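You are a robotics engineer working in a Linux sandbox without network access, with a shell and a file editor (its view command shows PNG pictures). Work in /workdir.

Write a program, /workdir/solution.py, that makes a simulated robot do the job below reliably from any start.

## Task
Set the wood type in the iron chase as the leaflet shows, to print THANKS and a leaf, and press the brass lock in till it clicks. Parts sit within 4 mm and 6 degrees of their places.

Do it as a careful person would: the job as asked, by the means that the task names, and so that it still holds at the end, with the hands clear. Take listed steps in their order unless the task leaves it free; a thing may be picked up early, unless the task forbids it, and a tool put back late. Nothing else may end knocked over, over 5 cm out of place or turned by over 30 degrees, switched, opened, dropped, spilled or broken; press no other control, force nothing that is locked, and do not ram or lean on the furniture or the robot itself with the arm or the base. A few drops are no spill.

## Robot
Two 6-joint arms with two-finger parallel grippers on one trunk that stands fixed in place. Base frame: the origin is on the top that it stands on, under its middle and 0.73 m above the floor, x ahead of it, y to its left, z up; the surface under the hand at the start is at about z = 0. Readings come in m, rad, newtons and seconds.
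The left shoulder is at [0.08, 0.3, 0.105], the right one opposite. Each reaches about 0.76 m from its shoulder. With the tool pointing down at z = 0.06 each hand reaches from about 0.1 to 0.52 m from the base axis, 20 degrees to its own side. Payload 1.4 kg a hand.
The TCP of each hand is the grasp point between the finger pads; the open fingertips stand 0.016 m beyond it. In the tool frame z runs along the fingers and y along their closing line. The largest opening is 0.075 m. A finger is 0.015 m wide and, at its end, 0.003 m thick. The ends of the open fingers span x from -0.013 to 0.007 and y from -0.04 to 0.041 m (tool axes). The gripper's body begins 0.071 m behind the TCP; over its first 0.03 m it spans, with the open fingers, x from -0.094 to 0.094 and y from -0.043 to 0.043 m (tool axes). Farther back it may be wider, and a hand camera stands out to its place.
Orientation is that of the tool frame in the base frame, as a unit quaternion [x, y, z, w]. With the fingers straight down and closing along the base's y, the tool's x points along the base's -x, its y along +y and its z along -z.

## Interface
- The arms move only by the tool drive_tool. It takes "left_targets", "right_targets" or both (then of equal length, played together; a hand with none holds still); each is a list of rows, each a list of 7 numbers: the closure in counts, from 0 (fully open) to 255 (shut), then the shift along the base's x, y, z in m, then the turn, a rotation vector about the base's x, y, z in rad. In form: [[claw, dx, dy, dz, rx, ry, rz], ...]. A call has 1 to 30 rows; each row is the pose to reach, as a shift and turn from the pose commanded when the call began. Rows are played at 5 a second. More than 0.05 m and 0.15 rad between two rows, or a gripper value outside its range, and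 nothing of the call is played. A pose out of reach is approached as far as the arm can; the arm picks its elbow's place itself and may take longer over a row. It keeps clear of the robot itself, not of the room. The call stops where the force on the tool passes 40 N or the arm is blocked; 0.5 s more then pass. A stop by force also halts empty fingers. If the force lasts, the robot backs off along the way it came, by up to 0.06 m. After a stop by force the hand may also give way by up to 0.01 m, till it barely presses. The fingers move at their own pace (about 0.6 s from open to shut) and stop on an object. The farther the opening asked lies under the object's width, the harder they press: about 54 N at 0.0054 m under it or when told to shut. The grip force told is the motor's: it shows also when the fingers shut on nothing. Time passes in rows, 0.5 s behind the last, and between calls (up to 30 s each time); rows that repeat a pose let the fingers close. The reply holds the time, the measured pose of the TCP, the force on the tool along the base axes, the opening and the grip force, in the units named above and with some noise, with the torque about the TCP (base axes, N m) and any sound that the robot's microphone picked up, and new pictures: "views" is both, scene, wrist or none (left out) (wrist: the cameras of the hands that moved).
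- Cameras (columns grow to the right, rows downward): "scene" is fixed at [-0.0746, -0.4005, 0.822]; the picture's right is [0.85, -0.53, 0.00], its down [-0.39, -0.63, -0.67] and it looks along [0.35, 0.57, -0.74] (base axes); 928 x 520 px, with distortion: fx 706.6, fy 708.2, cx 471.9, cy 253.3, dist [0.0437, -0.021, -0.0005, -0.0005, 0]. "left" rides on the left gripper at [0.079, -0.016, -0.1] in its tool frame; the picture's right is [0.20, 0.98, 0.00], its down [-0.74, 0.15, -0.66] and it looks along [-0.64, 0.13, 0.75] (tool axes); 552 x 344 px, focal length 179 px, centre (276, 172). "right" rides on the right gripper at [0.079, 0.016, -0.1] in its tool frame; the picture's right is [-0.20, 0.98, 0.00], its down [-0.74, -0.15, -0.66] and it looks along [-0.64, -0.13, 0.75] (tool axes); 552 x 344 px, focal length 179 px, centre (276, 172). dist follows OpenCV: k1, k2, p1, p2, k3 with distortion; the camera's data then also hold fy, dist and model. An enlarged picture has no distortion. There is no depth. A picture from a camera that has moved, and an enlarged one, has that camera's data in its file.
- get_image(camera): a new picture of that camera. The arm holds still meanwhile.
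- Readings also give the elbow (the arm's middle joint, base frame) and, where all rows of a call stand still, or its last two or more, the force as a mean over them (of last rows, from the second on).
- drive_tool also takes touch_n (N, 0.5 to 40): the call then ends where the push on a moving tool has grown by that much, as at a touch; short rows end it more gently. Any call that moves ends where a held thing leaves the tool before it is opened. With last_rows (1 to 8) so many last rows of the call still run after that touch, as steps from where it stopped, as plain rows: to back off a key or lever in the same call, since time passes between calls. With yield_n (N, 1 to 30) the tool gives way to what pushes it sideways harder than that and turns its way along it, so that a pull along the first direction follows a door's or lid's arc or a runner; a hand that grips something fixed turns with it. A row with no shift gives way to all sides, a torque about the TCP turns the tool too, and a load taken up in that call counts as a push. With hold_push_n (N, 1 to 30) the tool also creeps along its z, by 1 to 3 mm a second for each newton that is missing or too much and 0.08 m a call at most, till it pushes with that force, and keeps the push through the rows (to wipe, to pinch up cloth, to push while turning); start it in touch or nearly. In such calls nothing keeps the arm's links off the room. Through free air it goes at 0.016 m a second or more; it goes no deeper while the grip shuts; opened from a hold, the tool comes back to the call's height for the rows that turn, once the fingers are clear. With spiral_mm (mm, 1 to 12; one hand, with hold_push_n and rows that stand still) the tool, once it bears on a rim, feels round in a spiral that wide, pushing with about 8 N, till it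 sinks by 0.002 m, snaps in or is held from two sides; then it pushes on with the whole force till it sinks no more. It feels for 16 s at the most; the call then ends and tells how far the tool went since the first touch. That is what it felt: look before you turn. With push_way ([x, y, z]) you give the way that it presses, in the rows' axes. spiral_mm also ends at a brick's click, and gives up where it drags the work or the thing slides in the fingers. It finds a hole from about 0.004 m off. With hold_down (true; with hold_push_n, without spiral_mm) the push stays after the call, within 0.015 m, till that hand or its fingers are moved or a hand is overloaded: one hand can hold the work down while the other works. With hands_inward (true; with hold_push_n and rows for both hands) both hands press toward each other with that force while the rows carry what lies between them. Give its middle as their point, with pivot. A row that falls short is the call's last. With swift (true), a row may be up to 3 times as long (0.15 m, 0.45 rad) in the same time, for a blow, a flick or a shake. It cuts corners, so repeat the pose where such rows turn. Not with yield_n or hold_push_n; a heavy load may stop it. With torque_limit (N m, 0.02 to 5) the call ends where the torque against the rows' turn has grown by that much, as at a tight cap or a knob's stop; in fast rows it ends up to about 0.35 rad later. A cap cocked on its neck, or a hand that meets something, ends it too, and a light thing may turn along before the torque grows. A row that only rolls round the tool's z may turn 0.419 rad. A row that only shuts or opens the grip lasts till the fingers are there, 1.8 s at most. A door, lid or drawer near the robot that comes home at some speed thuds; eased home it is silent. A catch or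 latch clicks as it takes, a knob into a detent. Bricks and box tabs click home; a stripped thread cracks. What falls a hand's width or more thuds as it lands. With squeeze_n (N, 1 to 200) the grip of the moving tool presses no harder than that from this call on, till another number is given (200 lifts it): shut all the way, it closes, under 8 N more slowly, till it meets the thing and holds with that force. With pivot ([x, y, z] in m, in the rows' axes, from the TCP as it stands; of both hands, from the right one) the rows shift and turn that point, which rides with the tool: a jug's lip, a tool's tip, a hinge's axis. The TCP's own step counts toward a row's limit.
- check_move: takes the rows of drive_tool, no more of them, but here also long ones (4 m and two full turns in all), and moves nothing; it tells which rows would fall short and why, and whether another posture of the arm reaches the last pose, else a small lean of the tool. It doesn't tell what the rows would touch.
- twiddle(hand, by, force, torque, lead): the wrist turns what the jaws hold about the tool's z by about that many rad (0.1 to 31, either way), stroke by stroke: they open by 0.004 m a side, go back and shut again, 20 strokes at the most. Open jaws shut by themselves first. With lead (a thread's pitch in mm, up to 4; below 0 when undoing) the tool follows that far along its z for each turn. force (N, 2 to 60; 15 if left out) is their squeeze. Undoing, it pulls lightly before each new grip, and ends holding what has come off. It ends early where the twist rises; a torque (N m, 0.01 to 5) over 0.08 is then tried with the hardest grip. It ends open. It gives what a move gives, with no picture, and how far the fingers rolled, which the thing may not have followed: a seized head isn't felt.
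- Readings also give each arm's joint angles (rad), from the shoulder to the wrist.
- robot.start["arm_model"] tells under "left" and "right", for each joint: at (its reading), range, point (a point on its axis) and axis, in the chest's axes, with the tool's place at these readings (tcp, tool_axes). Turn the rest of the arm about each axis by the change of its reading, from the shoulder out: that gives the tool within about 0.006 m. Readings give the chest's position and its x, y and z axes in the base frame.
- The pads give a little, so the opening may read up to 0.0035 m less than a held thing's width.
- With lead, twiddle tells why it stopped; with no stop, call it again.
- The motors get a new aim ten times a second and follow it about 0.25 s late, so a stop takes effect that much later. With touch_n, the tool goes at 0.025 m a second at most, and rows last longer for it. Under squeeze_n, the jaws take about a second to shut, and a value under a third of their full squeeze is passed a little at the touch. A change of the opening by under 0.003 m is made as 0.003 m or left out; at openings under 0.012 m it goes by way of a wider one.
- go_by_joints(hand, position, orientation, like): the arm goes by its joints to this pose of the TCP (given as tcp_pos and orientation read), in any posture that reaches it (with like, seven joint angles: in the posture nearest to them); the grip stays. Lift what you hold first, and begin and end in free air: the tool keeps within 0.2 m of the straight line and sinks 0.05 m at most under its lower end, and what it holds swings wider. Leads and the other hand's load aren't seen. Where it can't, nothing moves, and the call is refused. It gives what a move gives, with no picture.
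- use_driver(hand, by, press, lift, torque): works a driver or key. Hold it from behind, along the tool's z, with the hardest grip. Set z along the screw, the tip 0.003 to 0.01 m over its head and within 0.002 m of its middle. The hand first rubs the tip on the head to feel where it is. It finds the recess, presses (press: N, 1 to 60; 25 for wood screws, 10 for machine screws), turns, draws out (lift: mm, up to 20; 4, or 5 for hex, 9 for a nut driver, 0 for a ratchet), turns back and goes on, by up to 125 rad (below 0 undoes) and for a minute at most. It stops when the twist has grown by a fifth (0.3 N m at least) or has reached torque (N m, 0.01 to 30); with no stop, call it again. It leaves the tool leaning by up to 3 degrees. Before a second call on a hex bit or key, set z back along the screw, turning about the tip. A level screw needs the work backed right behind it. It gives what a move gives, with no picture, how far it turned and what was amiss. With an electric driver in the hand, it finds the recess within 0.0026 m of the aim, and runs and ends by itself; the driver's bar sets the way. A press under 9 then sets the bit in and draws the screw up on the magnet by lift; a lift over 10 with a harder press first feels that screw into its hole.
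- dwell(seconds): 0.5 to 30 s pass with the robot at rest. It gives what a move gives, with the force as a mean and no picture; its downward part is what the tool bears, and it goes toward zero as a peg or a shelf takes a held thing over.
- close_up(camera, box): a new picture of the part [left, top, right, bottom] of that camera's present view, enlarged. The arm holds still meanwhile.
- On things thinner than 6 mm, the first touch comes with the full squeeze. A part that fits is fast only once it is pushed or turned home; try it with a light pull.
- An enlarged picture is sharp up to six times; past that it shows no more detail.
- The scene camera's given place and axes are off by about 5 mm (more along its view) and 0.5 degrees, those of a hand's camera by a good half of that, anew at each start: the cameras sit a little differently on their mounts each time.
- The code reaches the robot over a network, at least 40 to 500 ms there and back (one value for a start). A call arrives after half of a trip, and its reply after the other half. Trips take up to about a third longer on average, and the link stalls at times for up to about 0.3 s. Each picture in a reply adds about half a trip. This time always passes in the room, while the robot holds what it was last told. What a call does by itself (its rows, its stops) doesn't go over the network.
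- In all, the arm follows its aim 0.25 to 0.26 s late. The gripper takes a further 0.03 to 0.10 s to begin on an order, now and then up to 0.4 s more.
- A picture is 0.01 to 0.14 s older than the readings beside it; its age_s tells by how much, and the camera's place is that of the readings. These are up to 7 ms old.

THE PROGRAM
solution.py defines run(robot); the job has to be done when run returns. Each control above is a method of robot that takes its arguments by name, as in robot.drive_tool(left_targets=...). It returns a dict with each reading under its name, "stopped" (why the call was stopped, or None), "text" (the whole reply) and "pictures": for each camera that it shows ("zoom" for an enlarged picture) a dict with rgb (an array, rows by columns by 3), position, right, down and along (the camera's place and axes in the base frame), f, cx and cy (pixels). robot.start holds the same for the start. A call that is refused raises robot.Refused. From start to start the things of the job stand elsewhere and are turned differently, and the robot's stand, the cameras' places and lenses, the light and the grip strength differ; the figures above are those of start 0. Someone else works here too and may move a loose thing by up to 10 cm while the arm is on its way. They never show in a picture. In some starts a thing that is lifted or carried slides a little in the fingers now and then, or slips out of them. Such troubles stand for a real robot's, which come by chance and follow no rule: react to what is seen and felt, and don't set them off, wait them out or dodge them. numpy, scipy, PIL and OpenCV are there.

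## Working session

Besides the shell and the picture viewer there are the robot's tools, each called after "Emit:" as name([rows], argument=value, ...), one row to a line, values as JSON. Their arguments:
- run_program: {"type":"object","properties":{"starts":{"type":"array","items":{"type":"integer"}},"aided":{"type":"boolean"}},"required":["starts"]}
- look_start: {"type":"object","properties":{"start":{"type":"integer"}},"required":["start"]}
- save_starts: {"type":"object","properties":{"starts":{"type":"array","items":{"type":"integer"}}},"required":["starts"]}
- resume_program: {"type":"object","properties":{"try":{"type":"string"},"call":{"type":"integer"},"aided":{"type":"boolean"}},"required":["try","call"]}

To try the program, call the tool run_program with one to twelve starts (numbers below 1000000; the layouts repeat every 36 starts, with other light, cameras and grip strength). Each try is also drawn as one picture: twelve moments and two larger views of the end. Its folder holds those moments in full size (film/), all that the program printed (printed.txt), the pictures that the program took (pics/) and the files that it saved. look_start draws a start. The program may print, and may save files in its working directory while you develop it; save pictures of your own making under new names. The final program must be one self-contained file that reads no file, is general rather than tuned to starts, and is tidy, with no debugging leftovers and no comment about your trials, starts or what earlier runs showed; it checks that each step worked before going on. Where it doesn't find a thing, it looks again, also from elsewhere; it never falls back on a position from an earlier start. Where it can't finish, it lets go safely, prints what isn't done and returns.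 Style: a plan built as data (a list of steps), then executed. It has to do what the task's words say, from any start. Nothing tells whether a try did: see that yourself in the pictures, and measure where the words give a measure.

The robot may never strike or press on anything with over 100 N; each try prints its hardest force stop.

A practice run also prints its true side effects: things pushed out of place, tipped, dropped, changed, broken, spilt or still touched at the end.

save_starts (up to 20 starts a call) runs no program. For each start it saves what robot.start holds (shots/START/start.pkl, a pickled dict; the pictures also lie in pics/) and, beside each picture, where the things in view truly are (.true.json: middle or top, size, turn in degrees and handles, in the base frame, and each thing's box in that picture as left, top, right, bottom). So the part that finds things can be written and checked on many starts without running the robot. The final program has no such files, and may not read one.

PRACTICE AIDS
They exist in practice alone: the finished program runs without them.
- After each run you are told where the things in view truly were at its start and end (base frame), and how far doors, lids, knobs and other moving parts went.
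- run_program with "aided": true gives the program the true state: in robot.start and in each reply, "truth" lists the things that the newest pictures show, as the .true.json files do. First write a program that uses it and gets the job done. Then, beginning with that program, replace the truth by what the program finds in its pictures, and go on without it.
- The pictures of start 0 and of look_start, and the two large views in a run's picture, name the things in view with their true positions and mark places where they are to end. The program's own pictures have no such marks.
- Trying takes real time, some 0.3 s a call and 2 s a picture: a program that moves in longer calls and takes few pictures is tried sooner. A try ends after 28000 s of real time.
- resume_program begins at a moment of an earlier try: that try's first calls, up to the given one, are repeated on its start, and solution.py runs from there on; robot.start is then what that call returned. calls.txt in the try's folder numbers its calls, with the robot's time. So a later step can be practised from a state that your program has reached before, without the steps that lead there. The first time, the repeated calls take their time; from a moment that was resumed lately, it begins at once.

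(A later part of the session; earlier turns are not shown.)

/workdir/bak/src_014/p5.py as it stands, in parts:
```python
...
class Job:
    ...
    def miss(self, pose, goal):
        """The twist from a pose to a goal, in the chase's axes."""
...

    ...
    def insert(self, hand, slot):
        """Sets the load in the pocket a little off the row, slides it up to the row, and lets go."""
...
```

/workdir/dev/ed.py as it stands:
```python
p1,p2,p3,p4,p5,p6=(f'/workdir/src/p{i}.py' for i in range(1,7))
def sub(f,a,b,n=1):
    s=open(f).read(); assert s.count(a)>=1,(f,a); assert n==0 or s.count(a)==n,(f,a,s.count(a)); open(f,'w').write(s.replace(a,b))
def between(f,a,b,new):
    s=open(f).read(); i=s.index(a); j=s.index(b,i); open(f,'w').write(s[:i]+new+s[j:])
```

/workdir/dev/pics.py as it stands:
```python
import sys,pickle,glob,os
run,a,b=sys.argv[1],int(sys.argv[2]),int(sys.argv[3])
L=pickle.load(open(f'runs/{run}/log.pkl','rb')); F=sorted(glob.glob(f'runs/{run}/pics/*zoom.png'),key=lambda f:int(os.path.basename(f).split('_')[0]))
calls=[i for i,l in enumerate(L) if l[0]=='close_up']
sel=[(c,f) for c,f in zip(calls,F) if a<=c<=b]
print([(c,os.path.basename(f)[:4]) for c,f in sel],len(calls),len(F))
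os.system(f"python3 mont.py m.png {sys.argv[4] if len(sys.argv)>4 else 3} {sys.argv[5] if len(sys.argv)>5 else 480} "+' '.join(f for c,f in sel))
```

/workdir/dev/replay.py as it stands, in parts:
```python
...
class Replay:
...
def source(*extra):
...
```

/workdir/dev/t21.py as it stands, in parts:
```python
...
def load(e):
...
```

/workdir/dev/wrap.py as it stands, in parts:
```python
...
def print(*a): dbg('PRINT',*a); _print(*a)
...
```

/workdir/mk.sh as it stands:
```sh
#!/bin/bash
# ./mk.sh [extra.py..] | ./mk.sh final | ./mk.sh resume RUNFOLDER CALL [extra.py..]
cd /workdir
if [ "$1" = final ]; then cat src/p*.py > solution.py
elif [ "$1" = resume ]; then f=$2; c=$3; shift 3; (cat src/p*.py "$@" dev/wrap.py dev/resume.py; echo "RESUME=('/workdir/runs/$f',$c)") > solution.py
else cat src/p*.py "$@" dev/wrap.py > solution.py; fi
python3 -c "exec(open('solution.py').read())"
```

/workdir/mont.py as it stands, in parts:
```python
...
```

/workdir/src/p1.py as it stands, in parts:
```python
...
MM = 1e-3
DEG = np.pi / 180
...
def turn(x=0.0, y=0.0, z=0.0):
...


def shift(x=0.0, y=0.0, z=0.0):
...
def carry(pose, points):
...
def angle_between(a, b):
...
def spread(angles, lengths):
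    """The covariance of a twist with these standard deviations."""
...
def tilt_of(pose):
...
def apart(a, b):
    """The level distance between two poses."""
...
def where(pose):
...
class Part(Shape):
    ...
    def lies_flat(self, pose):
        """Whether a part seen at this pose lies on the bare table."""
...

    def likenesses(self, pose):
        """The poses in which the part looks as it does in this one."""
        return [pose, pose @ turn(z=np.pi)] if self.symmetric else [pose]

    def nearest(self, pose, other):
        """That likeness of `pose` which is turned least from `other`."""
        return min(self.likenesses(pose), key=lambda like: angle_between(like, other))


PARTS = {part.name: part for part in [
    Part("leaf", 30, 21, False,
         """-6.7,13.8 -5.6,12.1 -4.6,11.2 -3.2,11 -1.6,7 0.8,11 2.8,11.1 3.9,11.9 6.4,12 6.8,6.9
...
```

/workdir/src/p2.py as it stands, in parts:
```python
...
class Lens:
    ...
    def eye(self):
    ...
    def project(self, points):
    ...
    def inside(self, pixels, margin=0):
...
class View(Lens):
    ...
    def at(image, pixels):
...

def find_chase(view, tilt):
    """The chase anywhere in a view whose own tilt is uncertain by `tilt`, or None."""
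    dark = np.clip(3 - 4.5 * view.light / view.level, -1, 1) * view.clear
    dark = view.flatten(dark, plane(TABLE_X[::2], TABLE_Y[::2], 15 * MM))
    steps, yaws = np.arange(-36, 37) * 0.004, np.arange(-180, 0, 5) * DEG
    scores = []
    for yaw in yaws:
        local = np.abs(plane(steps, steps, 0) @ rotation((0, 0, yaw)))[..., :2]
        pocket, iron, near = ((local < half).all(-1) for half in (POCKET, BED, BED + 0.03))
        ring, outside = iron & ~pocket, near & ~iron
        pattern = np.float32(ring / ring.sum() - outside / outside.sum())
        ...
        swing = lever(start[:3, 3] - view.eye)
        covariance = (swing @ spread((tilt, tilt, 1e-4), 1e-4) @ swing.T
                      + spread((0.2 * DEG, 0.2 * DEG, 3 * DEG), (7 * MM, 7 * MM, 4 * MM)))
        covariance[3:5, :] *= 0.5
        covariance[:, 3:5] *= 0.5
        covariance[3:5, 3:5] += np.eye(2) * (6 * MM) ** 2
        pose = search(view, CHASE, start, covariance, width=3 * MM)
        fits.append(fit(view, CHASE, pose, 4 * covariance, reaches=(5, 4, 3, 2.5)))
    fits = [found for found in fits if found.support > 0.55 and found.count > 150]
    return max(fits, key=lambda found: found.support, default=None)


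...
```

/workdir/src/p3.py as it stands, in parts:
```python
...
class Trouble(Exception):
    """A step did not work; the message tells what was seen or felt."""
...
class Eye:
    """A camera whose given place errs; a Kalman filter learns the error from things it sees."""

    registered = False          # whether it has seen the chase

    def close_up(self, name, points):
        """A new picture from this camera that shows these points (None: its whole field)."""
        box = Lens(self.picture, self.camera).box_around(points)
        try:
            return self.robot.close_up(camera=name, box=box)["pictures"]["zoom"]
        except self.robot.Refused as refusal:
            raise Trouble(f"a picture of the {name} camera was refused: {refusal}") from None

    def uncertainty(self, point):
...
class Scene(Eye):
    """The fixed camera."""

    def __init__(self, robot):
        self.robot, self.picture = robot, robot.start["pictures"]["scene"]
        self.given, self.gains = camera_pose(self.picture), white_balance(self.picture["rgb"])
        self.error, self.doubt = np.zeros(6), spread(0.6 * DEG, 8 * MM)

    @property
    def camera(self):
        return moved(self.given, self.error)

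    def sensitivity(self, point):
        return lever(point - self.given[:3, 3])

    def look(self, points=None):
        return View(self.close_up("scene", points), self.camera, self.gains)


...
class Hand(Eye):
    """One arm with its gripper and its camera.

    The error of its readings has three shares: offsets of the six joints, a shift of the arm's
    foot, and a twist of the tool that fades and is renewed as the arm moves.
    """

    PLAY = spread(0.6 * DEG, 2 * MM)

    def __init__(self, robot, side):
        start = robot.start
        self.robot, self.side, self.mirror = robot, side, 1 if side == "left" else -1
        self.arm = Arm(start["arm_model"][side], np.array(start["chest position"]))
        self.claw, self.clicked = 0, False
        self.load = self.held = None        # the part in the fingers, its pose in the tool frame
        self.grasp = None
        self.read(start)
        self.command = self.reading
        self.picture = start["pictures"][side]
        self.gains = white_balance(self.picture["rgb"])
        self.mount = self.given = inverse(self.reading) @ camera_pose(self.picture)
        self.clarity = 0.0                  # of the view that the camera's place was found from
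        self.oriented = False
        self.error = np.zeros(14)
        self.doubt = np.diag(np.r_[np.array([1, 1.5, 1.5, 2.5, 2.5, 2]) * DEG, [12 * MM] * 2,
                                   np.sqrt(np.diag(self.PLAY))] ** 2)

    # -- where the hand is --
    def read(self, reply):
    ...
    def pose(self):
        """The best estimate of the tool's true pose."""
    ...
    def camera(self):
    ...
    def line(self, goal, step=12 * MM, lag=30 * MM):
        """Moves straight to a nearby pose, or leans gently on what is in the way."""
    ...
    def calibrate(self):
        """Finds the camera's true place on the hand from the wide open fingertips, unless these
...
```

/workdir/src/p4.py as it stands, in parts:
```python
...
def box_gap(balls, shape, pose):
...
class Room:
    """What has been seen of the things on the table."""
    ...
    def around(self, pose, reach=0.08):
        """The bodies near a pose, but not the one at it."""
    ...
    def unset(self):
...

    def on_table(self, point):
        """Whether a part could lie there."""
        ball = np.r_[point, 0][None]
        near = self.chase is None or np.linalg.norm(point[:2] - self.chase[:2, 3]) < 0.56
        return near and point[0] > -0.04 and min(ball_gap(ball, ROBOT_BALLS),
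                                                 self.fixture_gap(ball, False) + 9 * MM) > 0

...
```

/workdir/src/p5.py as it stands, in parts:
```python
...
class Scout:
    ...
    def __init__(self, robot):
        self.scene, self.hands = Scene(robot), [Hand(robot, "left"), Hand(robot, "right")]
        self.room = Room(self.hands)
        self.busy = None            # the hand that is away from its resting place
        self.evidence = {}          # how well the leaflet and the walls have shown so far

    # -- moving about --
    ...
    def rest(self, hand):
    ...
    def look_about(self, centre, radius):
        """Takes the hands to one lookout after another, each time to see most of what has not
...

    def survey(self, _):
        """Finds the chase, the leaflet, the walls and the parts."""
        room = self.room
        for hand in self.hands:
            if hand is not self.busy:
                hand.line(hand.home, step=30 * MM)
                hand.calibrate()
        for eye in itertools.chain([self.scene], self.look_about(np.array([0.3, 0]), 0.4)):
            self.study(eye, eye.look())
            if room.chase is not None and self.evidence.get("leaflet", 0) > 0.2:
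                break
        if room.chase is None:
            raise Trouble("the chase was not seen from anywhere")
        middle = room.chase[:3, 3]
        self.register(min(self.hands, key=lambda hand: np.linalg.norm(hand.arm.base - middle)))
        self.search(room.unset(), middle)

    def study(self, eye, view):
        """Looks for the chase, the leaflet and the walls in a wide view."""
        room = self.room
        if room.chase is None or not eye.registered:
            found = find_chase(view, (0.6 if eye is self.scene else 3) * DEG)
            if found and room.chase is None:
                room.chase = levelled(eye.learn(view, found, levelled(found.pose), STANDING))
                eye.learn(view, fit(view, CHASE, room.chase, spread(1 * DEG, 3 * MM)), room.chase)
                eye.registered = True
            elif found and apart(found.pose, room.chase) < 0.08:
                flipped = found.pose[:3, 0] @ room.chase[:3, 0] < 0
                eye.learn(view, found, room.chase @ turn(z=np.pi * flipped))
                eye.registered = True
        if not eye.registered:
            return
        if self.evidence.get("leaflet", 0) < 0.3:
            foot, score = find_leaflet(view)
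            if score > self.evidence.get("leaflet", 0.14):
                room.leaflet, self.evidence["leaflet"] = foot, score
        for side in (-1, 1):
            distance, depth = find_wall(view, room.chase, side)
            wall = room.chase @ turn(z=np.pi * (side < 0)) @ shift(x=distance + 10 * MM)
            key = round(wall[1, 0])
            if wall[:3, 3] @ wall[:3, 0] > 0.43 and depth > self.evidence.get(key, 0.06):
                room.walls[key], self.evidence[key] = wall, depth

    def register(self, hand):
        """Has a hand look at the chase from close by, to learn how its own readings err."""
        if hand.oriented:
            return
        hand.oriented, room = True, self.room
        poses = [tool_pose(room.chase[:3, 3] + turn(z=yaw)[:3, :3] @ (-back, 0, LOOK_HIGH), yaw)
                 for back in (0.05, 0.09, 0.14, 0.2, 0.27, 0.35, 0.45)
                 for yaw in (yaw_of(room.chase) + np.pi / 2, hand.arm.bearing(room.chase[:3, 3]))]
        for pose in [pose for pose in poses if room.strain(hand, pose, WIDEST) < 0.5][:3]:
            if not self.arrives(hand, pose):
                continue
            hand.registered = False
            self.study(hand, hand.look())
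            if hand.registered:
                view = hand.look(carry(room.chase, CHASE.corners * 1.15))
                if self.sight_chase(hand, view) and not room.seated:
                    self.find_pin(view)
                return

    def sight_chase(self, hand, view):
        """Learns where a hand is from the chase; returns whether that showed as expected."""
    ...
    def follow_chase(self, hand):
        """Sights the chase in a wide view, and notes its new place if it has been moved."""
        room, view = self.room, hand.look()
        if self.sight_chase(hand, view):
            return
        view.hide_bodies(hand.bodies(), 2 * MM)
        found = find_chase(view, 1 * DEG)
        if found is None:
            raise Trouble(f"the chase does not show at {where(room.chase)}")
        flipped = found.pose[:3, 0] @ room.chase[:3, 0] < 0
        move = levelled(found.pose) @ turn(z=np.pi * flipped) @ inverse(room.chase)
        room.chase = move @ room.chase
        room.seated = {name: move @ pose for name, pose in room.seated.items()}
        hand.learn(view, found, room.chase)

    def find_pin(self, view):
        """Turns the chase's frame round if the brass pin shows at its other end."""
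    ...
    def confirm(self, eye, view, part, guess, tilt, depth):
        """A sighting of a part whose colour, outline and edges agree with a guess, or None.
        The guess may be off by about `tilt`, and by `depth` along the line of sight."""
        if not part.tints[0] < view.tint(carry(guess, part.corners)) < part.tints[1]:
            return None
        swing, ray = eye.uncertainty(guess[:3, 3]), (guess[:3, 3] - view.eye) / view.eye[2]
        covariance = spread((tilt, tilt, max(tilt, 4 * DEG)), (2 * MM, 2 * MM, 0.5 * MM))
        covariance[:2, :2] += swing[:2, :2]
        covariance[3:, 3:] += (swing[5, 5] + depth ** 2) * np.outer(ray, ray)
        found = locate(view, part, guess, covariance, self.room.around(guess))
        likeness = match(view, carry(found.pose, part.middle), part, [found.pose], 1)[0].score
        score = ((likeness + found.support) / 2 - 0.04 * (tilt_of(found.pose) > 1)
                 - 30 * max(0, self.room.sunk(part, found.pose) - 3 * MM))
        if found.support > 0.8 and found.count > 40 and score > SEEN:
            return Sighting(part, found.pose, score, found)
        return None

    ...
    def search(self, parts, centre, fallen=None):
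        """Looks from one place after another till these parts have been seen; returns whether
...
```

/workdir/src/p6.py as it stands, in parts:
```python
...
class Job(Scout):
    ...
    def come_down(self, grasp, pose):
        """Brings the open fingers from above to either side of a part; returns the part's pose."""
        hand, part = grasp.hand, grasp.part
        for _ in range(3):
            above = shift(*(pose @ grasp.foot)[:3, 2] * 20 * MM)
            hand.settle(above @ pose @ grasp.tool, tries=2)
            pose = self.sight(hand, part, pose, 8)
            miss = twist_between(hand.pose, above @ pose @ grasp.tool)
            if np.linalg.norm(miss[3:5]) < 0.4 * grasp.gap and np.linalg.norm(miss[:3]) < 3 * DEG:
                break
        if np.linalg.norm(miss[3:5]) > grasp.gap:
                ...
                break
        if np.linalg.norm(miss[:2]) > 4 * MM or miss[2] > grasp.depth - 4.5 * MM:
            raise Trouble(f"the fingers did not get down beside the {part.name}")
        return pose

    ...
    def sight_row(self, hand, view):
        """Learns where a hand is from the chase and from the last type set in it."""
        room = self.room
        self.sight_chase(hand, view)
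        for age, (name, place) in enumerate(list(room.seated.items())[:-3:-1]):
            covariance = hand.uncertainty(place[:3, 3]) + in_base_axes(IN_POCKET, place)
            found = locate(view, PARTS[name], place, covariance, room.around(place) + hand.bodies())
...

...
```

View /workdir/m.png

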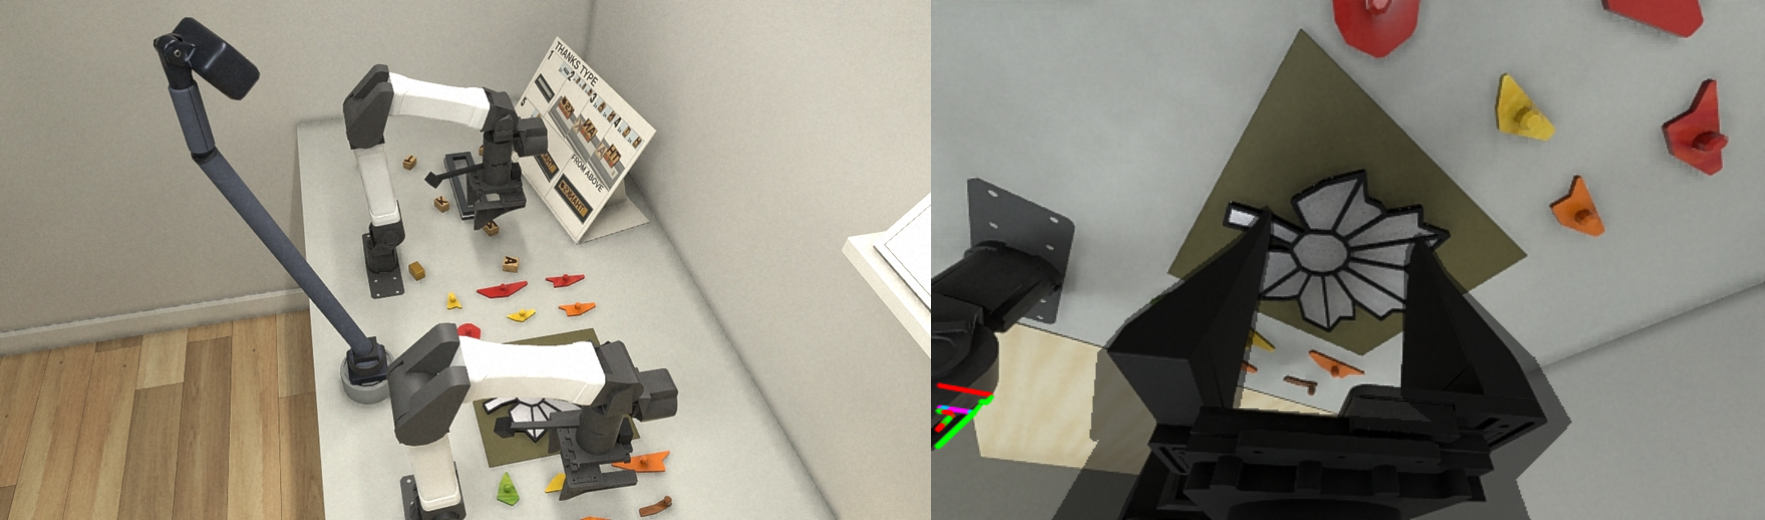

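```bash
cd /workdir && cat > dev/t24.py <<'E'
import sys; exec(open('/workdir/dev/replay.py').read())
rows=[]
for folder in sys.argv[2:]:
    R=Replay(folder,stop=(400 if folder.endswith('46') else 45))
    g={'OFFLINE':True}; exec(source(),g)
    true=[t for l in R.log for t in l[2].get('truth') or [] if t['name']=='iron chase']
    C=np.array(true[0]['centre'][:2])
    def hook(cls):
        look=cls.look
        def f(s,points=None):
            v=look(s,points)
            if points is None:
                scene=cls is g['Scene']
                r=g['find_chase'](v,(0.6 if scene else 3)*g['DEG'])
                if r:
                    px=v.project(g['carry'](r.pose,g['CHASE'].points)); vis=(v.inside(px,4)&(v.at(v.clear,px)>.5)).mean()
                    rows.append((folder[-11:],R.i,scene,np.hypot(*(r.pose[:2,3]-C)),r.support,r.count,vis,np.linalg.norm(r.pose[:3,3]-v.eye),r.pose[2,3],g['tilt_of'](r.pose)))
                else: rows.append((folder[-11:],R.i,scene,-1,0,0,0,np.hypot(*(v.eye[:2]-C)),0,0))
            return v
        cls.look=f
    hook(g['Scene']); hook(g['Hand']); g['print']=lambda *a:None
    try: g['run'](R)
    except End: pass
pickle.dump(rows,open(sys.argv[1],'wb'))
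E
(python3 dev/t24.py /tmp/a.pkl runs/025_* & python3 dev/t24.py /tmp/b.pkl runs/026_*; wait) 2>&1 | tail; python3 - <<'E'
import pickle,numpy as np
rows=pickle.load(open('/tmp/a.pkl','rb'))+pickle.load(open('/tmp/b.pkl','rb'))
for scene in (True,False):
    R=[r for r in rows if r[2]==scene]
    t=[r for r in R if 0<=r[3]<0.08]; f=[r for r in R if r[3]>=0.08]
    print('scene' if scene else 'hand',len(R),'true',len(t),'false',len(f))
    print(' true support',np.round(np.sort([r[4] for r in t]),2))
    for r in sorted(t,key=lambda r:r[4])[:5]: print('  T',r[:2],np.round(r[3:],2))
    for r in f: print('  F',r[:2],np.round(r[3:],2))
E
```

```text
scene 61 true 49 false 0
 true support [0.63 0.65 0.71 0.82 0.82 0.82 0.84 0.85 0.87 0.9  0.94 0.94 0.94 0.95
 0.95 0.95 0.95 0.95 0.97 0.97 0.97 0.98 0.98 0.98 0.98 0.98 0.98 0.99
 0.99 0.99 0.99 0.99 0.99 0.99 0.99 1.   1.   1.   1.   1.   1.   1.
 1.   1.   1.   1.   1.   1.   1.  ]
  T ('026_start43', 18) [1.00e-02 6.30e-01 4.52e+02 1.00e+00 1.07e+00 0.00e+00 1.00e-02]
  T ('025_start39', 5) [1.00e-02 6.50e-01 4.68e+02 1.00e+00 1.17e+00 0.00e+00 1.00e-02]
  T ('025_start48', 26) [1.00e-02 7.10e-01 7.55e+02 1.00e+00 1.12e+00 0.00e+00 1.00e-02]
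  T ('026_start54', 19) [1.00e-02 8.20e-01 5.50e+02 1.00e+00 1.45e+00 0.00e+00 1.00e-02]
  T ('025_start45', 5) [ 1.00e-02  8.20e-01  9.70e+02  1.00e+00  1.13e+00 -1.00e-02  1.00e-02]
hand 92 true 79 false 7
 true support [0.74 0.74 0.82 0.83 0.84 0.86 0.89 0.89 0.9  0.9  0.91 0.93 0.93 0.93
 0.96 0.97 0.98 1.   1.   1.   1.   1.   1.   1.   1.   1.   1.   1.
 1.   1.   1.   1.   1.   1.   1.   1.   1.   1.   1.   1.   1.   1.
 1.   1.   1.   1.   1.   1.   1.   1.   1.   1.   1.   1.   1.   1.
 1.   1.   1.   1.   1.   1.   1.   1.   1.   1.   1.   1.   1.   1.
 1.   1.   1.   1.   1.   1.   1.   1.   1.  ]
  T ('026_start46', 15) [2.00e-02 7.40e-01 4.21e+02 9.10e-01 4.40e-01 0.00e+00 6.00e-02]
  T ('026_start37', 43) [7.00e-02 7.40e-01 2.77e+02 5.30e-01 1.90e-01 0.00e+00 2.00e-02]
  T ('026_start88', 44) [ 2.00e-02  8.20e-01  2.77e+02  5.00e-01  1.90e-01 -0.00e+00  1.00e-02]
  T ('026_start47', 45) [ 4.00e-02  8.30e-01  3.28e+02  4.80e-01  1.90e-01 -0.00e+00  1.00e-02]
  T ('025_start44', 41) [1.0e-02 8.4e-01 4.4e+02 6.2e-01 2.4e-01 0.0e+00 1.0e-02]
  F ('026_start46', 9) [1.24e+00 7.20e-01 1.59e+02 4.10e-01 7.80e-01 6.00e-02 1.10e-01]
  F ('026_start46', 38) [ 1.12e+00  6.10e-01  4.20e+02  6.30e-01  3.60e-01 -1.00e-02  3.00e-02]
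  F ('026_start46', 53) [1.60e-01 6.90e-01 2.71e+02 8.60e-01 1.27e+00 0.00e+00 7.00e-02]
  F ('026_start46', 65) [ 2.7e-01  6.8e-01  3.6e+02  7.1e-01  5.1e-01 -1.0e-02  3.0e-02]
  F ('026_start46', 76) [ 1.22e+00  6.60e-01  3.90e+02  9.00e-01  2.20e-01 -0.00e+00  5.00e-02]
  F ('026_start46', 78) [ 1.17e+00  6.10e-01  3.13e+02  7.70e-01  2.20e-01 -0.00e+00  7.00e-02]
  F ('026_start81', 26) [ 6.20e-01  5.70e-01  3.28e+02  1.00e+00  7.50e-01 -0.00e+00  6.00e-02]
```

```bash
cd /workdir && cat > /tmp/e.py <<'E'
exec(open('/workdir/dev/ed.py').read())
sub(p2,'''def find_chase(view, tilt):
    """The chase anywhere in a view whose own tilt is uncertain by `tilt`, or None."""
''','''def find_chase(view, tilt, near=None):
    """The chase in a view whose own tilt is uncertain by `tilt`, or None.  It must show clearly,
    or a little less so if it is `near` a known pose."""
''')
sub(p2,'''    fits = [found for found in fits if found.support > 0.55 and found.count > 150]
''','''    if near is None:
        fits = [found for found in fits if found.support > 0.8 and found.count > 300]
    else:
        fits = [found for found in fits if found.support > 0.7 and found.count > 150
                and apart(found.pose, near) < 0.13]
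''')
sub(p3,'''    registered = False          # whether it has seen the chase

''','''    def unlearn(self):
        self.error, self.doubt = np.zeros(len(self.DOUBT)), self.DOUBT.copy()
        self.registered = False     # whether it has seen the chase
        self.oriented = False       # and from close by

''')
sub(p3,'''    """The fixed camera."""

''','''    """The fixed camera."""

    DOUBT = spread(0.6 * DEG, 8 * MM)

''')
sub(p3,'''        self.error, self.doubt = np.zeros(6), spread(0.6 * DEG, 8 * MM)
''','''        self.unlearn()
''')
sub(p3,'''    PLAY = spread(0.6 * DEG, 2 * MM)
''','''    PLAY = spread(0.6 * DEG, 2 * MM)
    DOUBT = np.diag(np.r_[(np.array([1, 1.5, 1.5, 2.5, 2.5, 2]) * DEG) ** 2, [(12 * MM) ** 2] * 2,
                          np.diag(PLAY)])
''')
sub(p3,'''        self.oriented = False
        self.error = np.zeros(14)
        self.doubt = np.diag(np.r_[np.array([1, 1.5, 1.5, 2.5, 2.5, 2]) * DEG, [12 * MM] * 2,
                                   np.sqrt(np.diag(self.PLAY))] ** 2)
''','''        self.unlearn()
''')
sub(p5,'''        room = self.room
        for hand in self.hands:
            if hand is not self.busy:
''','''        room = self.room = Room(self.hands)
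        self.evidence = {}
        self.scene.unlearn()
        for hand in self.hands:
            hand.unlearn()
            if hand is not self.busy:
''')
sub(p5,'''        self.register(min(self.hands, key=lambda hand: np.linalg.norm(hand.arm.base - middle)))
        self.search''','''        nearest = min(self.hands, key=lambda hand: np.linalg.norm(hand.arm.base - middle))
        self.register(nearest)
        if not nearest.oriented:
            raise Trouble(f"from close by, no chase shows at {where(room.chase)}")
        self.search''')
sub(p5,'''            found = find_chase(view, (0.6 if eye is self.scene else 3) * DEG)
''','''            found = find_chase(view, (0.6 if eye is self.scene else 3) * DEG, room.chase)
''')
sub(p5,'''            elif found and apart(found.pose, room.chase) < 0.08:
''','''            elif found:
''')
sub(p5,'''        found = find_chase(view, 1 * DEG)
''','''        found = find_chase(view, 1 * DEG, room.chase)
''')
E
python3 /tmp/e.py; grep -n "oriented\|registered" src/*.py; awk '/===== lock/{f=1} f' runs/026_start89/dbg.txt | grep -v "watch ch" | cut -c1-230 | head -60
```

```text
src/p3.py:41:        self.registered = False     # whether it has seen the chase
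src/p3.py:42:        self.oriented = False       # and from close by
src/p5.py:108:        if not nearest.oriented:
src/p5.py:115:        if room.chase is None or not eye.registered:
src/p5.py:120:                eye.registered = True
src/p5.py:124:                eye.registered = True
src/p5.py:125:        if not eye.registered:
src/p5.py:140:        if hand.oriented:
src/p5.py:142:        hand.oriented, room = True, self.room
src/p5.py:149:            hand.registered = False
src/p5.py:151:            if hand.registered:
src/p5.py:240:        if not eye.registered:
[427] ===== lock 
[428] plan lock (174,328,0 35d t0) left y-90 lean0 w22/22 g8 c0 e0.4 via (225,260,0 0d t0) cpu 31
[432]   id left {lock0.90} lock:1.00/184 -> lock 0.96 (172,330,0 36d t1) TRUE lock [176 326  11] 36d t0
[435]   id left {lock0.88} lock:0.80/127 <0.83t99 0.83t81 0.81t18> lock:0.94/73 lock:0.69/105 lock:0.81/131 lock:0.91/167 lock:0.76/116 lock:0.78/160 lock:0.79/125 lock:0.92/167 lock:0.89/143 lock:0.86/137 -> lock 0.87 (173,327,23
[435] PRINT lock: the lock lies otherwise than it seemed; trying again
[446] TEXT left hand out of reach, approached as far as the arm can: row 6 (row 6: the arm would meet the robot's body; short by 0.019 m and 
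[447] TEXT left hand out of reach, approached as far as the arm can: row 1 (row 1: the arm would meet the robot's body; short by 0.011 m and 
[448] TEXT left hand out of reach, approached as far as the arm can: row 1 (row 1: the arm would meet the robot's body; short by 0.01 m and 0
[450] TEXT left hand would fall short: row 20, 21 (row 20: the arm would meet the robot's body; short by 0.002 m and 0.122 rad; no clear post
[451] TEXT left hand would fall short: row 14 (row 14: the arm would meet the robot's body; short by 0.007 m and 0.0 rad; no clear posture re
[452] TEXT left hand would fall short: row 13 (row 13: the arm would meet the robot's body; short by 0.006 m and 0.0 rad; no clear posture re
[453] TEXT left hand would fall short: row 15 (row 15: the arm would meet the robot's body; short by 0.005 m and 0.0 rad; no clear posture re
[454] TEXT left hand would fall short: row 15 (row 15: the arm would meet the robot's body; short by 0.005 m and 0.0 rad; no clear posture re
[455] TEXT left hand would fall short: row 17 (row 17: the arm would meet the robot's body; short by 0.006 m and 0.0 rad; no clear posture re
[455]   make_out (172,329,22 37d t180) -> (172,329,0 37d t0) up [0.0 0.0 1.0] TRUE lock [176 326  11] 36d t0
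[455] plan lock (172,329,0 37d t0) left y0 lean15 w32/32 g8 c0 e0.3 via (225,260,0 0d t0) cpu 33
[459]   id left {lock0.87} lock:1.00/152 -> lock 0.94 (167,327,0 36d t1) TRUE lock [176 326  11] 36d t0
[462]   id left {lock0.90} lock:1.00/152 -> lock 0.96 (168,326,1 35d t1) TRUE lock [176 326  11] 36d t0
[467]   watch lock:1.00/152 LIFTED 0.0315 (170,326,49 35d t0) held [-0.5  1.0 -0.3 -1.1  0.4 -0.2] lag [-2.3  1.5  4.5]
[469] STOPPED stopped in row 11 (left hand): the held thing left the tool; the commanded pose is now the measured one
[469] PRINT lock: the left arm stopped in row 11 (left hand): the held thing left the tool; the commanded pose is now the measured one; trying again
[472]   id left {lock0.26} <0.44t99 0.44t81 0.42t90> lock:0.74/121 lock:0.83/153 lock:0.45/50 lock:0.48/53 lock:0.43/50 lock:0.47/53 lock:0.41/46 lock:0.43/48 lock:0.44/71 lock:0.43/69 -> lock 0.78 (236,254,35 99d t71) TRUE lock [
[472] plan lock (236,254,35 99d t71) left y-90 lean12 w22/22 g8 c0 e0.2 via (246,208,7 120d t24) cpu 34
[476]   id left lock:0.81/103 {lock0.74} lock:1.00/30 <0.77t118 0.77t62 0.77t80> lock:1.00/31 lock:0.67/16 lock:1.00/19 lock:0.95/19 lock:1.00/48 lock:1.00/58 lock:1.00/28 lock:1.00/22 lock:1.00/53 lock:0.93/94 -> lock 0.82 (261,2
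[476] PRINT lock: the lock lies otherwise than it seemed; trying again
[477] plan lock (261,251,36 96d t108) left y-90 lean49 w22/22 g8 c0 e2.9 via (246,208,7 -60d t24) cpu 35
[478] TEXT left hand would fall short: row 10 (row 10: the arm would meet the robot's body; short by 0.012 m and 0.0 rad; no clear posture re
[479] TEXT left hand would fall short: row 12 (row 12: the arm would meet the robot's body; short by 0.012 m and 0.0 rad; no clear posture re
[480] TEXT left hand would fall short: row 14 (row 14: the arm would meet the robot's body; short by 0.01 m and 0.0 rad; no clear posture rea
[481] TEXT left hand would fall short: row 14 (row 14: the arm would meet the robot's body; short by 0.01 m and 0.0 rad; no clear posture rea
[482] TEXT left hand would fall short: row 12 (row 12: the arm would meet the robot's body; short by 0.012 m and 0.0 rad; no clear posture re
[483] TEXT left hand would fall short: row 18 (row 18: the arm would meet the robot's body; short by 0.011 m and 0.0 rad; no clear posture re
[483] PRINT lock: the left hand has no clear way to (0.238, 0.250, 0.050); trying again
[484] plan lock (261,251,36 96d t108) left y-90 lean49 w22/22 g8 c0 e6.9 via (246,208,7 -60d t24) cpu 36
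[485] TEXT left hand would fall short: row 10 (row 10: the arm would meet the robot's body; short by 0.012 m and 0.0 rad; no clear posture re
[486] TEXT left hand would fall short: row 12 (row 12: the arm would meet the robot's body; short by 0.012 m and 0.0 rad; no clear posture re
[487] TEXT left hand would fall short: row 14 (row 14: the arm would meet the robot's body; short by 0.01 m and 0.0 rad; no clear posture rea
[488] TEXT left hand would fall short: row 14 (row 14: the arm would meet the robot's body; short by 0.01 m and 0.0 rad; no clear posture rea
[489] TEXT left hand would fall short: row 12 (row 12: the arm would meet the robot's body; short by 0.012 m and 0.0 rad; no clear posture re
[490] TEXT left hand would fall short: row 18 (row 18: the arm would meet the robot's body; short by 0.011 m and 0.0 rad; no clear posture re
[490] PRINT lock: the left hand has no clear way to (0.238, 0.250, 0.050); trying again
[491] plan lock (261,251,36 96d t108) left y-90 lean7 w22/22 g8 c0 e0.1 via (260,241,16 120d t90) cpu 36
[494]   sight lock:0.84/136 (254,251,41 93d t117) TRUE lock [267 253  11] 58d t90
[496]   id left lock:0.80/121 {lock0.53} lock:1.00/152 -> lock 0.95 (263,255,-2 8d t1) TRUE lock [267 253  11] 58d t90
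[496] PRINT lock: the lock lies otherwise than it seemed; trying again
[511]   make_out (264,255,0 -172d t0) -> (252,253,11 -172d t90) up [1.0 0.1 0.0] TRUE lock [267 253  11] 58d t90
[511] plan lock (252,253,11 -172d t90) left y180 lean30 w32/32 g8 c0 e1.6 via (248,232,4 -120d t24) cpu 37
[515]   sight lock:1.00/152 (248,254,11 -172d t90) TRUE lock [267 253  11] 58d t90
[517]   sight lock:0.89/184 (248,253,11 -172d t90) TRUE lock [267 253  11] 58d t90
[522]   watch lock:0.91/192 LIFTED 0.0316 (250,252,56 -179d t89) held [-0.1 -0.5 -0.1 -0.6  0.3  1.2] lag [-2.3  1.3  4.6]
[526]   is_free True (248,232,4 -120d t24)
[533] plan lock (247,233,0 -120d t0) left y0 lean0 w32/32 g8 c0 e0.0 via None cpu 37
[538]   id left {lock0.92} lock:1.00/152 -> lock 0.97 (243,229,-1 61d t0) TRUE lock [247 230  11] 61d t0
[541]   id left {lock0.92} lock:1.00/196 -> lock 0.96 (243,229,1 61d t0) TRUE lock [247 230  11] 61d t0
[546]   watch lock:0.97/191 LIFTED 0.0316 (241,231,48 -119d t1) held [-0.2 -1.4  0.1 -0.2  0.3 -2.1] lag [ 1.4 -2.4  5.2]
[579]   faults [] ch:0.99/201 ch:0.88/204 T:1.00/142 lock:0.94/67 T [-0.6 -1.4  0.2  0.3 -0.3 -0.1] lock [-0.9 -0.6 -0.2  0.8  0.2 -2.4]
[592] PUSH 20 [0.3426, 0.0164, 0.0516] [-1.3, -1.2, 16.6] [0.8, -0.5, 0.1]
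[592] TEXT heard: snap
[597] register left ch:1.00/186 ch:0.98/200 lock:0.98/107 ch:0.99/145 lock:0.96/92 err [ 0.0  0.7 -0.5  1.6 -0.0  3.3] [0.1 3.5] cal 0.44 [-0.4 -1.2 -1.9]
[602]   faults [] ch:0.93/344 ch:0.95/576 leaf:0.97/156 S:1.00/123 K:0.99/163 N:1.00/174 leaf [ 0.3 -0.7 -0.1  0.6 -0.7  2.1] S [-1.1  0.5 -0.0 -0.1 -1.5  2.8] K [-1.0  0.0 -0.0 -0.2 -0.6  1.9] N [ 0.0  0.3  0.1 -0.7 -0.4  1.1]
```

```bash
cd /workdir && python3 dev/pics.py 026_start89 432 511; sed -n '/\[472\]/p;/\[435\]/p' runs/026_start89/dbg.txt | cut -c180-420
```

```text
[(432, '479_'), (435, '482_'), (441, '488_'), (444, '491_'), (449, '497_'), (459, '507_'), (462, '510_'), (464, '512_'), (467, '515_'), (472, '520_'), (476, '524_'), (494, '543_'), (496, '545_'), (501, '550_'), (504, '553_'), (508, '557_'), (511, '561_')] 201 201
ock:0.89/143 lock:0.86/137 -> lock 0.87 (173,327,23 37d t174) TRUE lock [176 326  11] 36d t0

43/69 -> lock 0.78 (236,254,35 99d t71) TRUE lock [267 253  11] 58d t90
```

View /workdir/m.png

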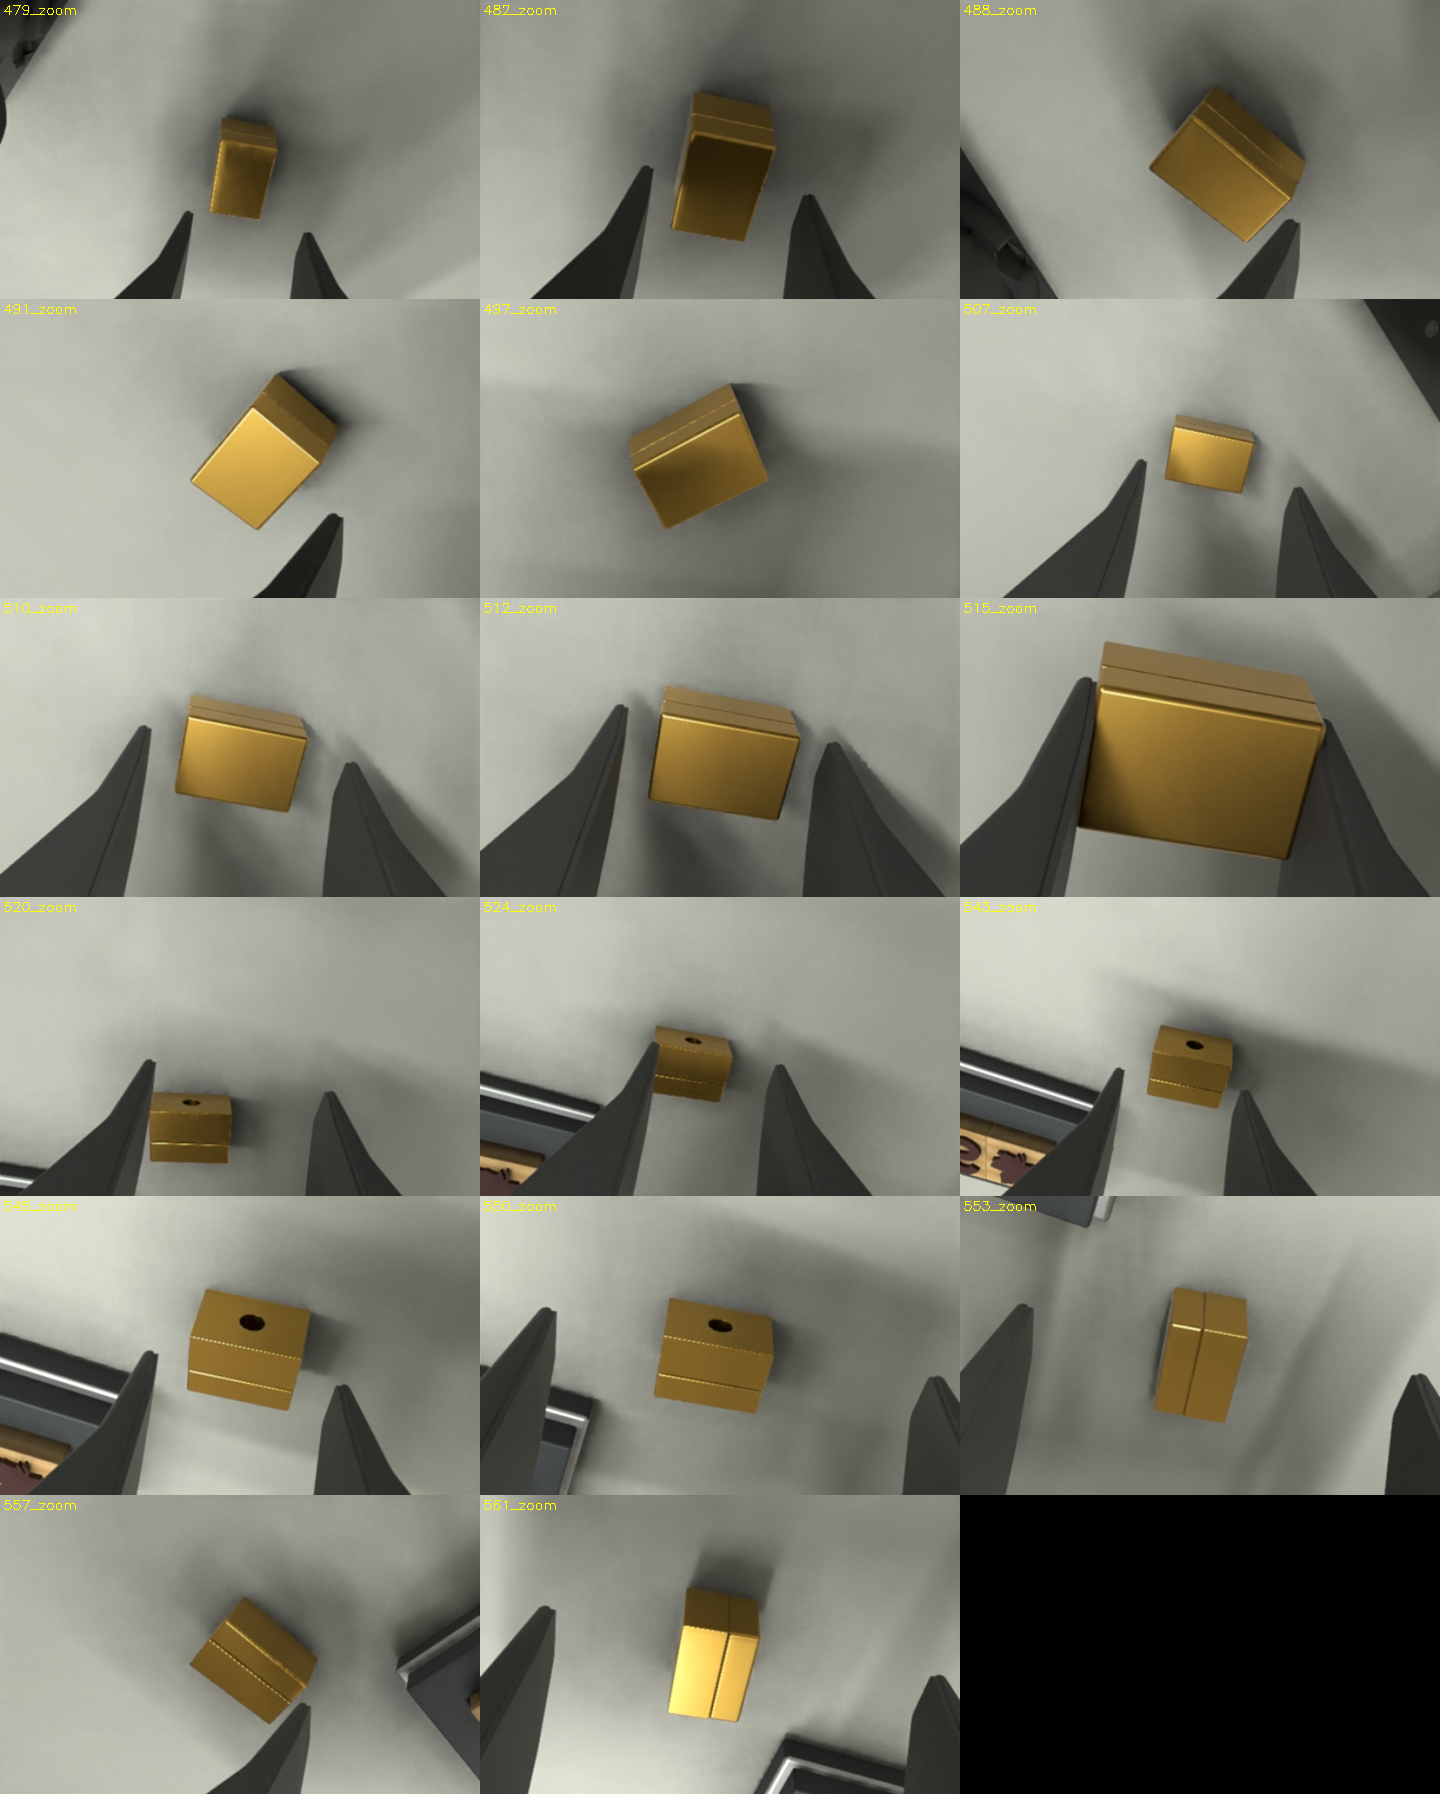

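```bash
cd /workdir && cat > /tmp/e.py <<'E'
exec(open('/workdir/dev/ed.py').read())
between(p1,'''    def likenesses(self, pose):''','''

PARTS = ''','''    def likenesses(self, pose):
        """The poses in which the part serves as it does in this one."""
        return [pose, pose @ turn(z=np.pi)] if self.symmetric else [pose]

    def nearest(self, pose, other):
        """Of the poses that look like `pose`, the one that is turned least from `other`."""
        rolls = [shift(*self.middle) @ turn(y=quarter * np.pi / 2) @ shift(*-self.middle)
                 for quarter in range(1 if self.glyph else 4)]
        return min((like @ roll for like in self.likenesses(pose) for roll in rolls),
                   key=lambda like: angle_between(like, other))
''')
sub(p3,'''        self.oriented = False       # and from close by
''','''        self.oriented = False       # whether it has gone to look at the chase from close by
''')
sub(p4,'''    def on_table(self, point):
''','''    def could_rest(self, part, pose):
        """Whether a part at this pose lies flat on the table, or else touches a known thing."""
        balls = np.insert(carry(pose, part.points), 3, 6 * MM, axis=1)
        return part.lies_flat(pose) or any(box_gap(balls, *body) < 0 for body in self.around(pose))

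    def on_table(self, point):
''')
between(p5,'''    def survey(self, _):''','''    def study(self''','''    def survey(self, _):
        """Finds the chase, the leaflet, the walls and the parts, from scratch."""
        if self.busy:
            self.rest(self.busy)
        self.scene.unlearn()
        for hand in self.hands:
            hand.unlearn()
            hand.line(hand.home, step=30 * MM)
            hand.calibrate()
        room = self.room = Room(self.hands)
        self.evidence = {}
        for eye in itertools.chain([self.scene], self.look_about(np.array([0.3, 0]), 0.4)):
            self.study(eye, eye.look())
            if room.chase is not None and self.evidence.get("leaflet", 0) > 0.2:
                break
        if room.chase is None:
            raise Trouble("the chase was not seen from anywhere")
        middle = room.chase[:3, 3]
        for hand in sorted(self.hands, key=lambda hand: np.linalg.norm(hand.arm.base - middle)):
            self.register(hand)
            if "chase" in self.evidence:
                break
        else:
            raise Trouble(f"from close by, no chase shows at {where(room.chase)}")
        self.search(room.unset(), middle)

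''')
sub(p5,'''        self.evidence = {}          # how well the leaflet and the walls have shown so far
''','''        self.evidence = {}          # how well the chase, the leaflet and the walls have shown
''')
sub(p5,'''                if self.sight_chase(hand, view) and not room.seated:
                    self.find_pin(view)
                return
''','''                if self.sight_chase(hand, view):
                    self.evidence["chase"] = 1.0
                    if not room.seated:
                        self.find_pin(view)
                    return
''')
sub(p5,'''        score = ((likeness + found.support) / 2 - 0.04 * (tilt_of(found.pose) > 1)
''','''        score = ((likeness + found.support) / 2 - 0.04 * (tilt_of(found.pose) > 1)
                 - 0.15 * (not self.room.could_rest(part, found.pose))
''')
sub(p6,'''        if np.linalg.norm(miss[:2]) > 4 * MM or miss[2] > grasp.depth - 4.5 * MM:
''','''        if abs(miss[0]) > 4 * MM or abs(miss[1]) > grasp.gap or miss[2] > grasp.depth - 4.5 * MM:
''')
E
python3 /tmp/e.py; ./mk.sh; awk 'length>100 {print FILENAME": "FNR": "length}' src/p*.py; sed -n 88,165p src/p5.py; grep -n -B4 "leaf lies otherwise" runs/026_start88/dbg.txt | cut -c1-420
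```

```text
    def survey(self, _):
        """Finds the chase, the leaflet, the walls and the parts, from scratch."""
        if self.busy:
            self.rest(self.busy)
        self.scene.unlearn()
        for hand in self.hands:
            hand.unlearn()
            hand.line(hand.home, step=30 * MM)
            hand.calibrate()
        room = self.room = Room(self.hands)
        self.evidence = {}
        for eye in itertools.chain([self.scene], self.look_about(np.array([0.3, 0]), 0.4)):
            self.study(eye, eye.look())
            if room.chase is not None and self.evidence.get("leaflet", 0) > 0.2:
                break
        if room.chase is None:
            raise Trouble("the chase was not seen from anywhere")
        middle = room.chase[:3, 3]
        for hand in sorted(self.hands, key=lambda hand: np.linalg.norm(hand.arm.base - middle)):
            self.register(hand)
            if "chase" in self.evidence:
                break
        else:
            raise Trouble(f"from close by, no chase shows at {where(room.chase)}")
        self.search(room.unset(), middle)

    def study(self, eye, view):
        """Looks for the chase, the leaflet and the walls in a wide view."""
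        room = self.room
        if room.chase is None or not eye.registered:
            found = find_chase(view, (0.6 if eye is self.scene else 3) * DEG, room.chase)
            if found and room.chase is None:
                room.chase = levelled(eye.learn(view, found, levelled(found.pose), STANDING))
                eye.learn(view, fit(view, CHASE, room.chase, spread(1 * DEG, 3 * MM)), room.chase)
                eye.registered = True
            elif found:
                flipped = found.pose[:3, 0] @ room.chase[:3, 0] < 0
                eye.learn(view, found, room.chase @ turn(z=np.pi * flipped))
                eye.registered = True
        if not eye.registered:
            return
        if self.evidence.get("leaflet", 0) < 0.3:
            foot, score = find_leaflet(view)
            if score > self.evidence.get("leaflet", 0.14):
                room.leaflet, self.evidence["leaflet"] = foot, score
        for side in (-1, 1):
            distance, depth = find_wall(view, room.chase, side)
            wall = room.chase @ turn(z=np.pi * (side < 0)) @ shift(x=distance + 10 * MM)
            key = round(wall[1, 0])
            if wall[:3, 3] @ wall[:3, 0] > 0.43 and depth > self.evidence.get(key, 0.06):
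                room.walls[key], self.evidence[key] = wall, depth

    def register(self, hand):
        """Has a hand look at the chase from close by, to learn how its own readings err."""
        if hand.oriented:
            return
        hand.oriented, room = True, self.room
        poses = [tool_pose(room.chase[:3, 3] + turn(z=yaw)[:3, :3] @ (-back, 0, LOOK_HIGH), yaw)
                 for back in (0.05, 0.09, 0.14, 0.2, 0.27, 0.35, 0.45)
                 for yaw in (yaw_of(room.chase) + np.pi / 2, hand.arm.bearing(room.chase[:3, 3]))]
        for pose in [pose for pose in poses if room.strain(hand, pose, WIDEST) < 0.5][:3]:
            if not self.arrives(hand, pose):
                continue
            hand.registered = False
            self.study(hand, hand.look())
            if hand.registered:
                view = hand.look(carry(room.chase, CHASE.corners * 1.15))
                if self.sight_chase(hand, view):
                    self.evidence["chase"] = 1.0
                    if not room.seated:
                        self.find_pin(view)
                    return

    def sight_chase(self, hand, view):
        """Learns where a hand is from the chase; returns whether that showed as expected."""
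        chase = self.room.chase
        covariance = hand.uncertainty(chase[:3, 3]) + spread(0.1 * DEG, 0.3 * MM)
16-[24]   id left {S0.50 T0.46} S:1.00/127 T:0.35/74 K:0.61/74 -> S 0.75 (319,-176,0 17d t0) TRUE s [ 311 -164   12] -163d t0
17-[25] ===== leaf 
18-[26] plan leaf (233,318,0 -18d t0) left y0 lean0 w32/32 g8 c0 e0.5 via None cpu 6
19-[30]   id left {leaf0.78 A0.63} leaf:0.97/249 A:0.48/143 -> leaf 0.88 (232,325,-1 162d t0) TRUE leaf [226 326  12] 162d t0
20:[30] PRINT leaf: the leaf lies otherwise than it seemed; trying again
```

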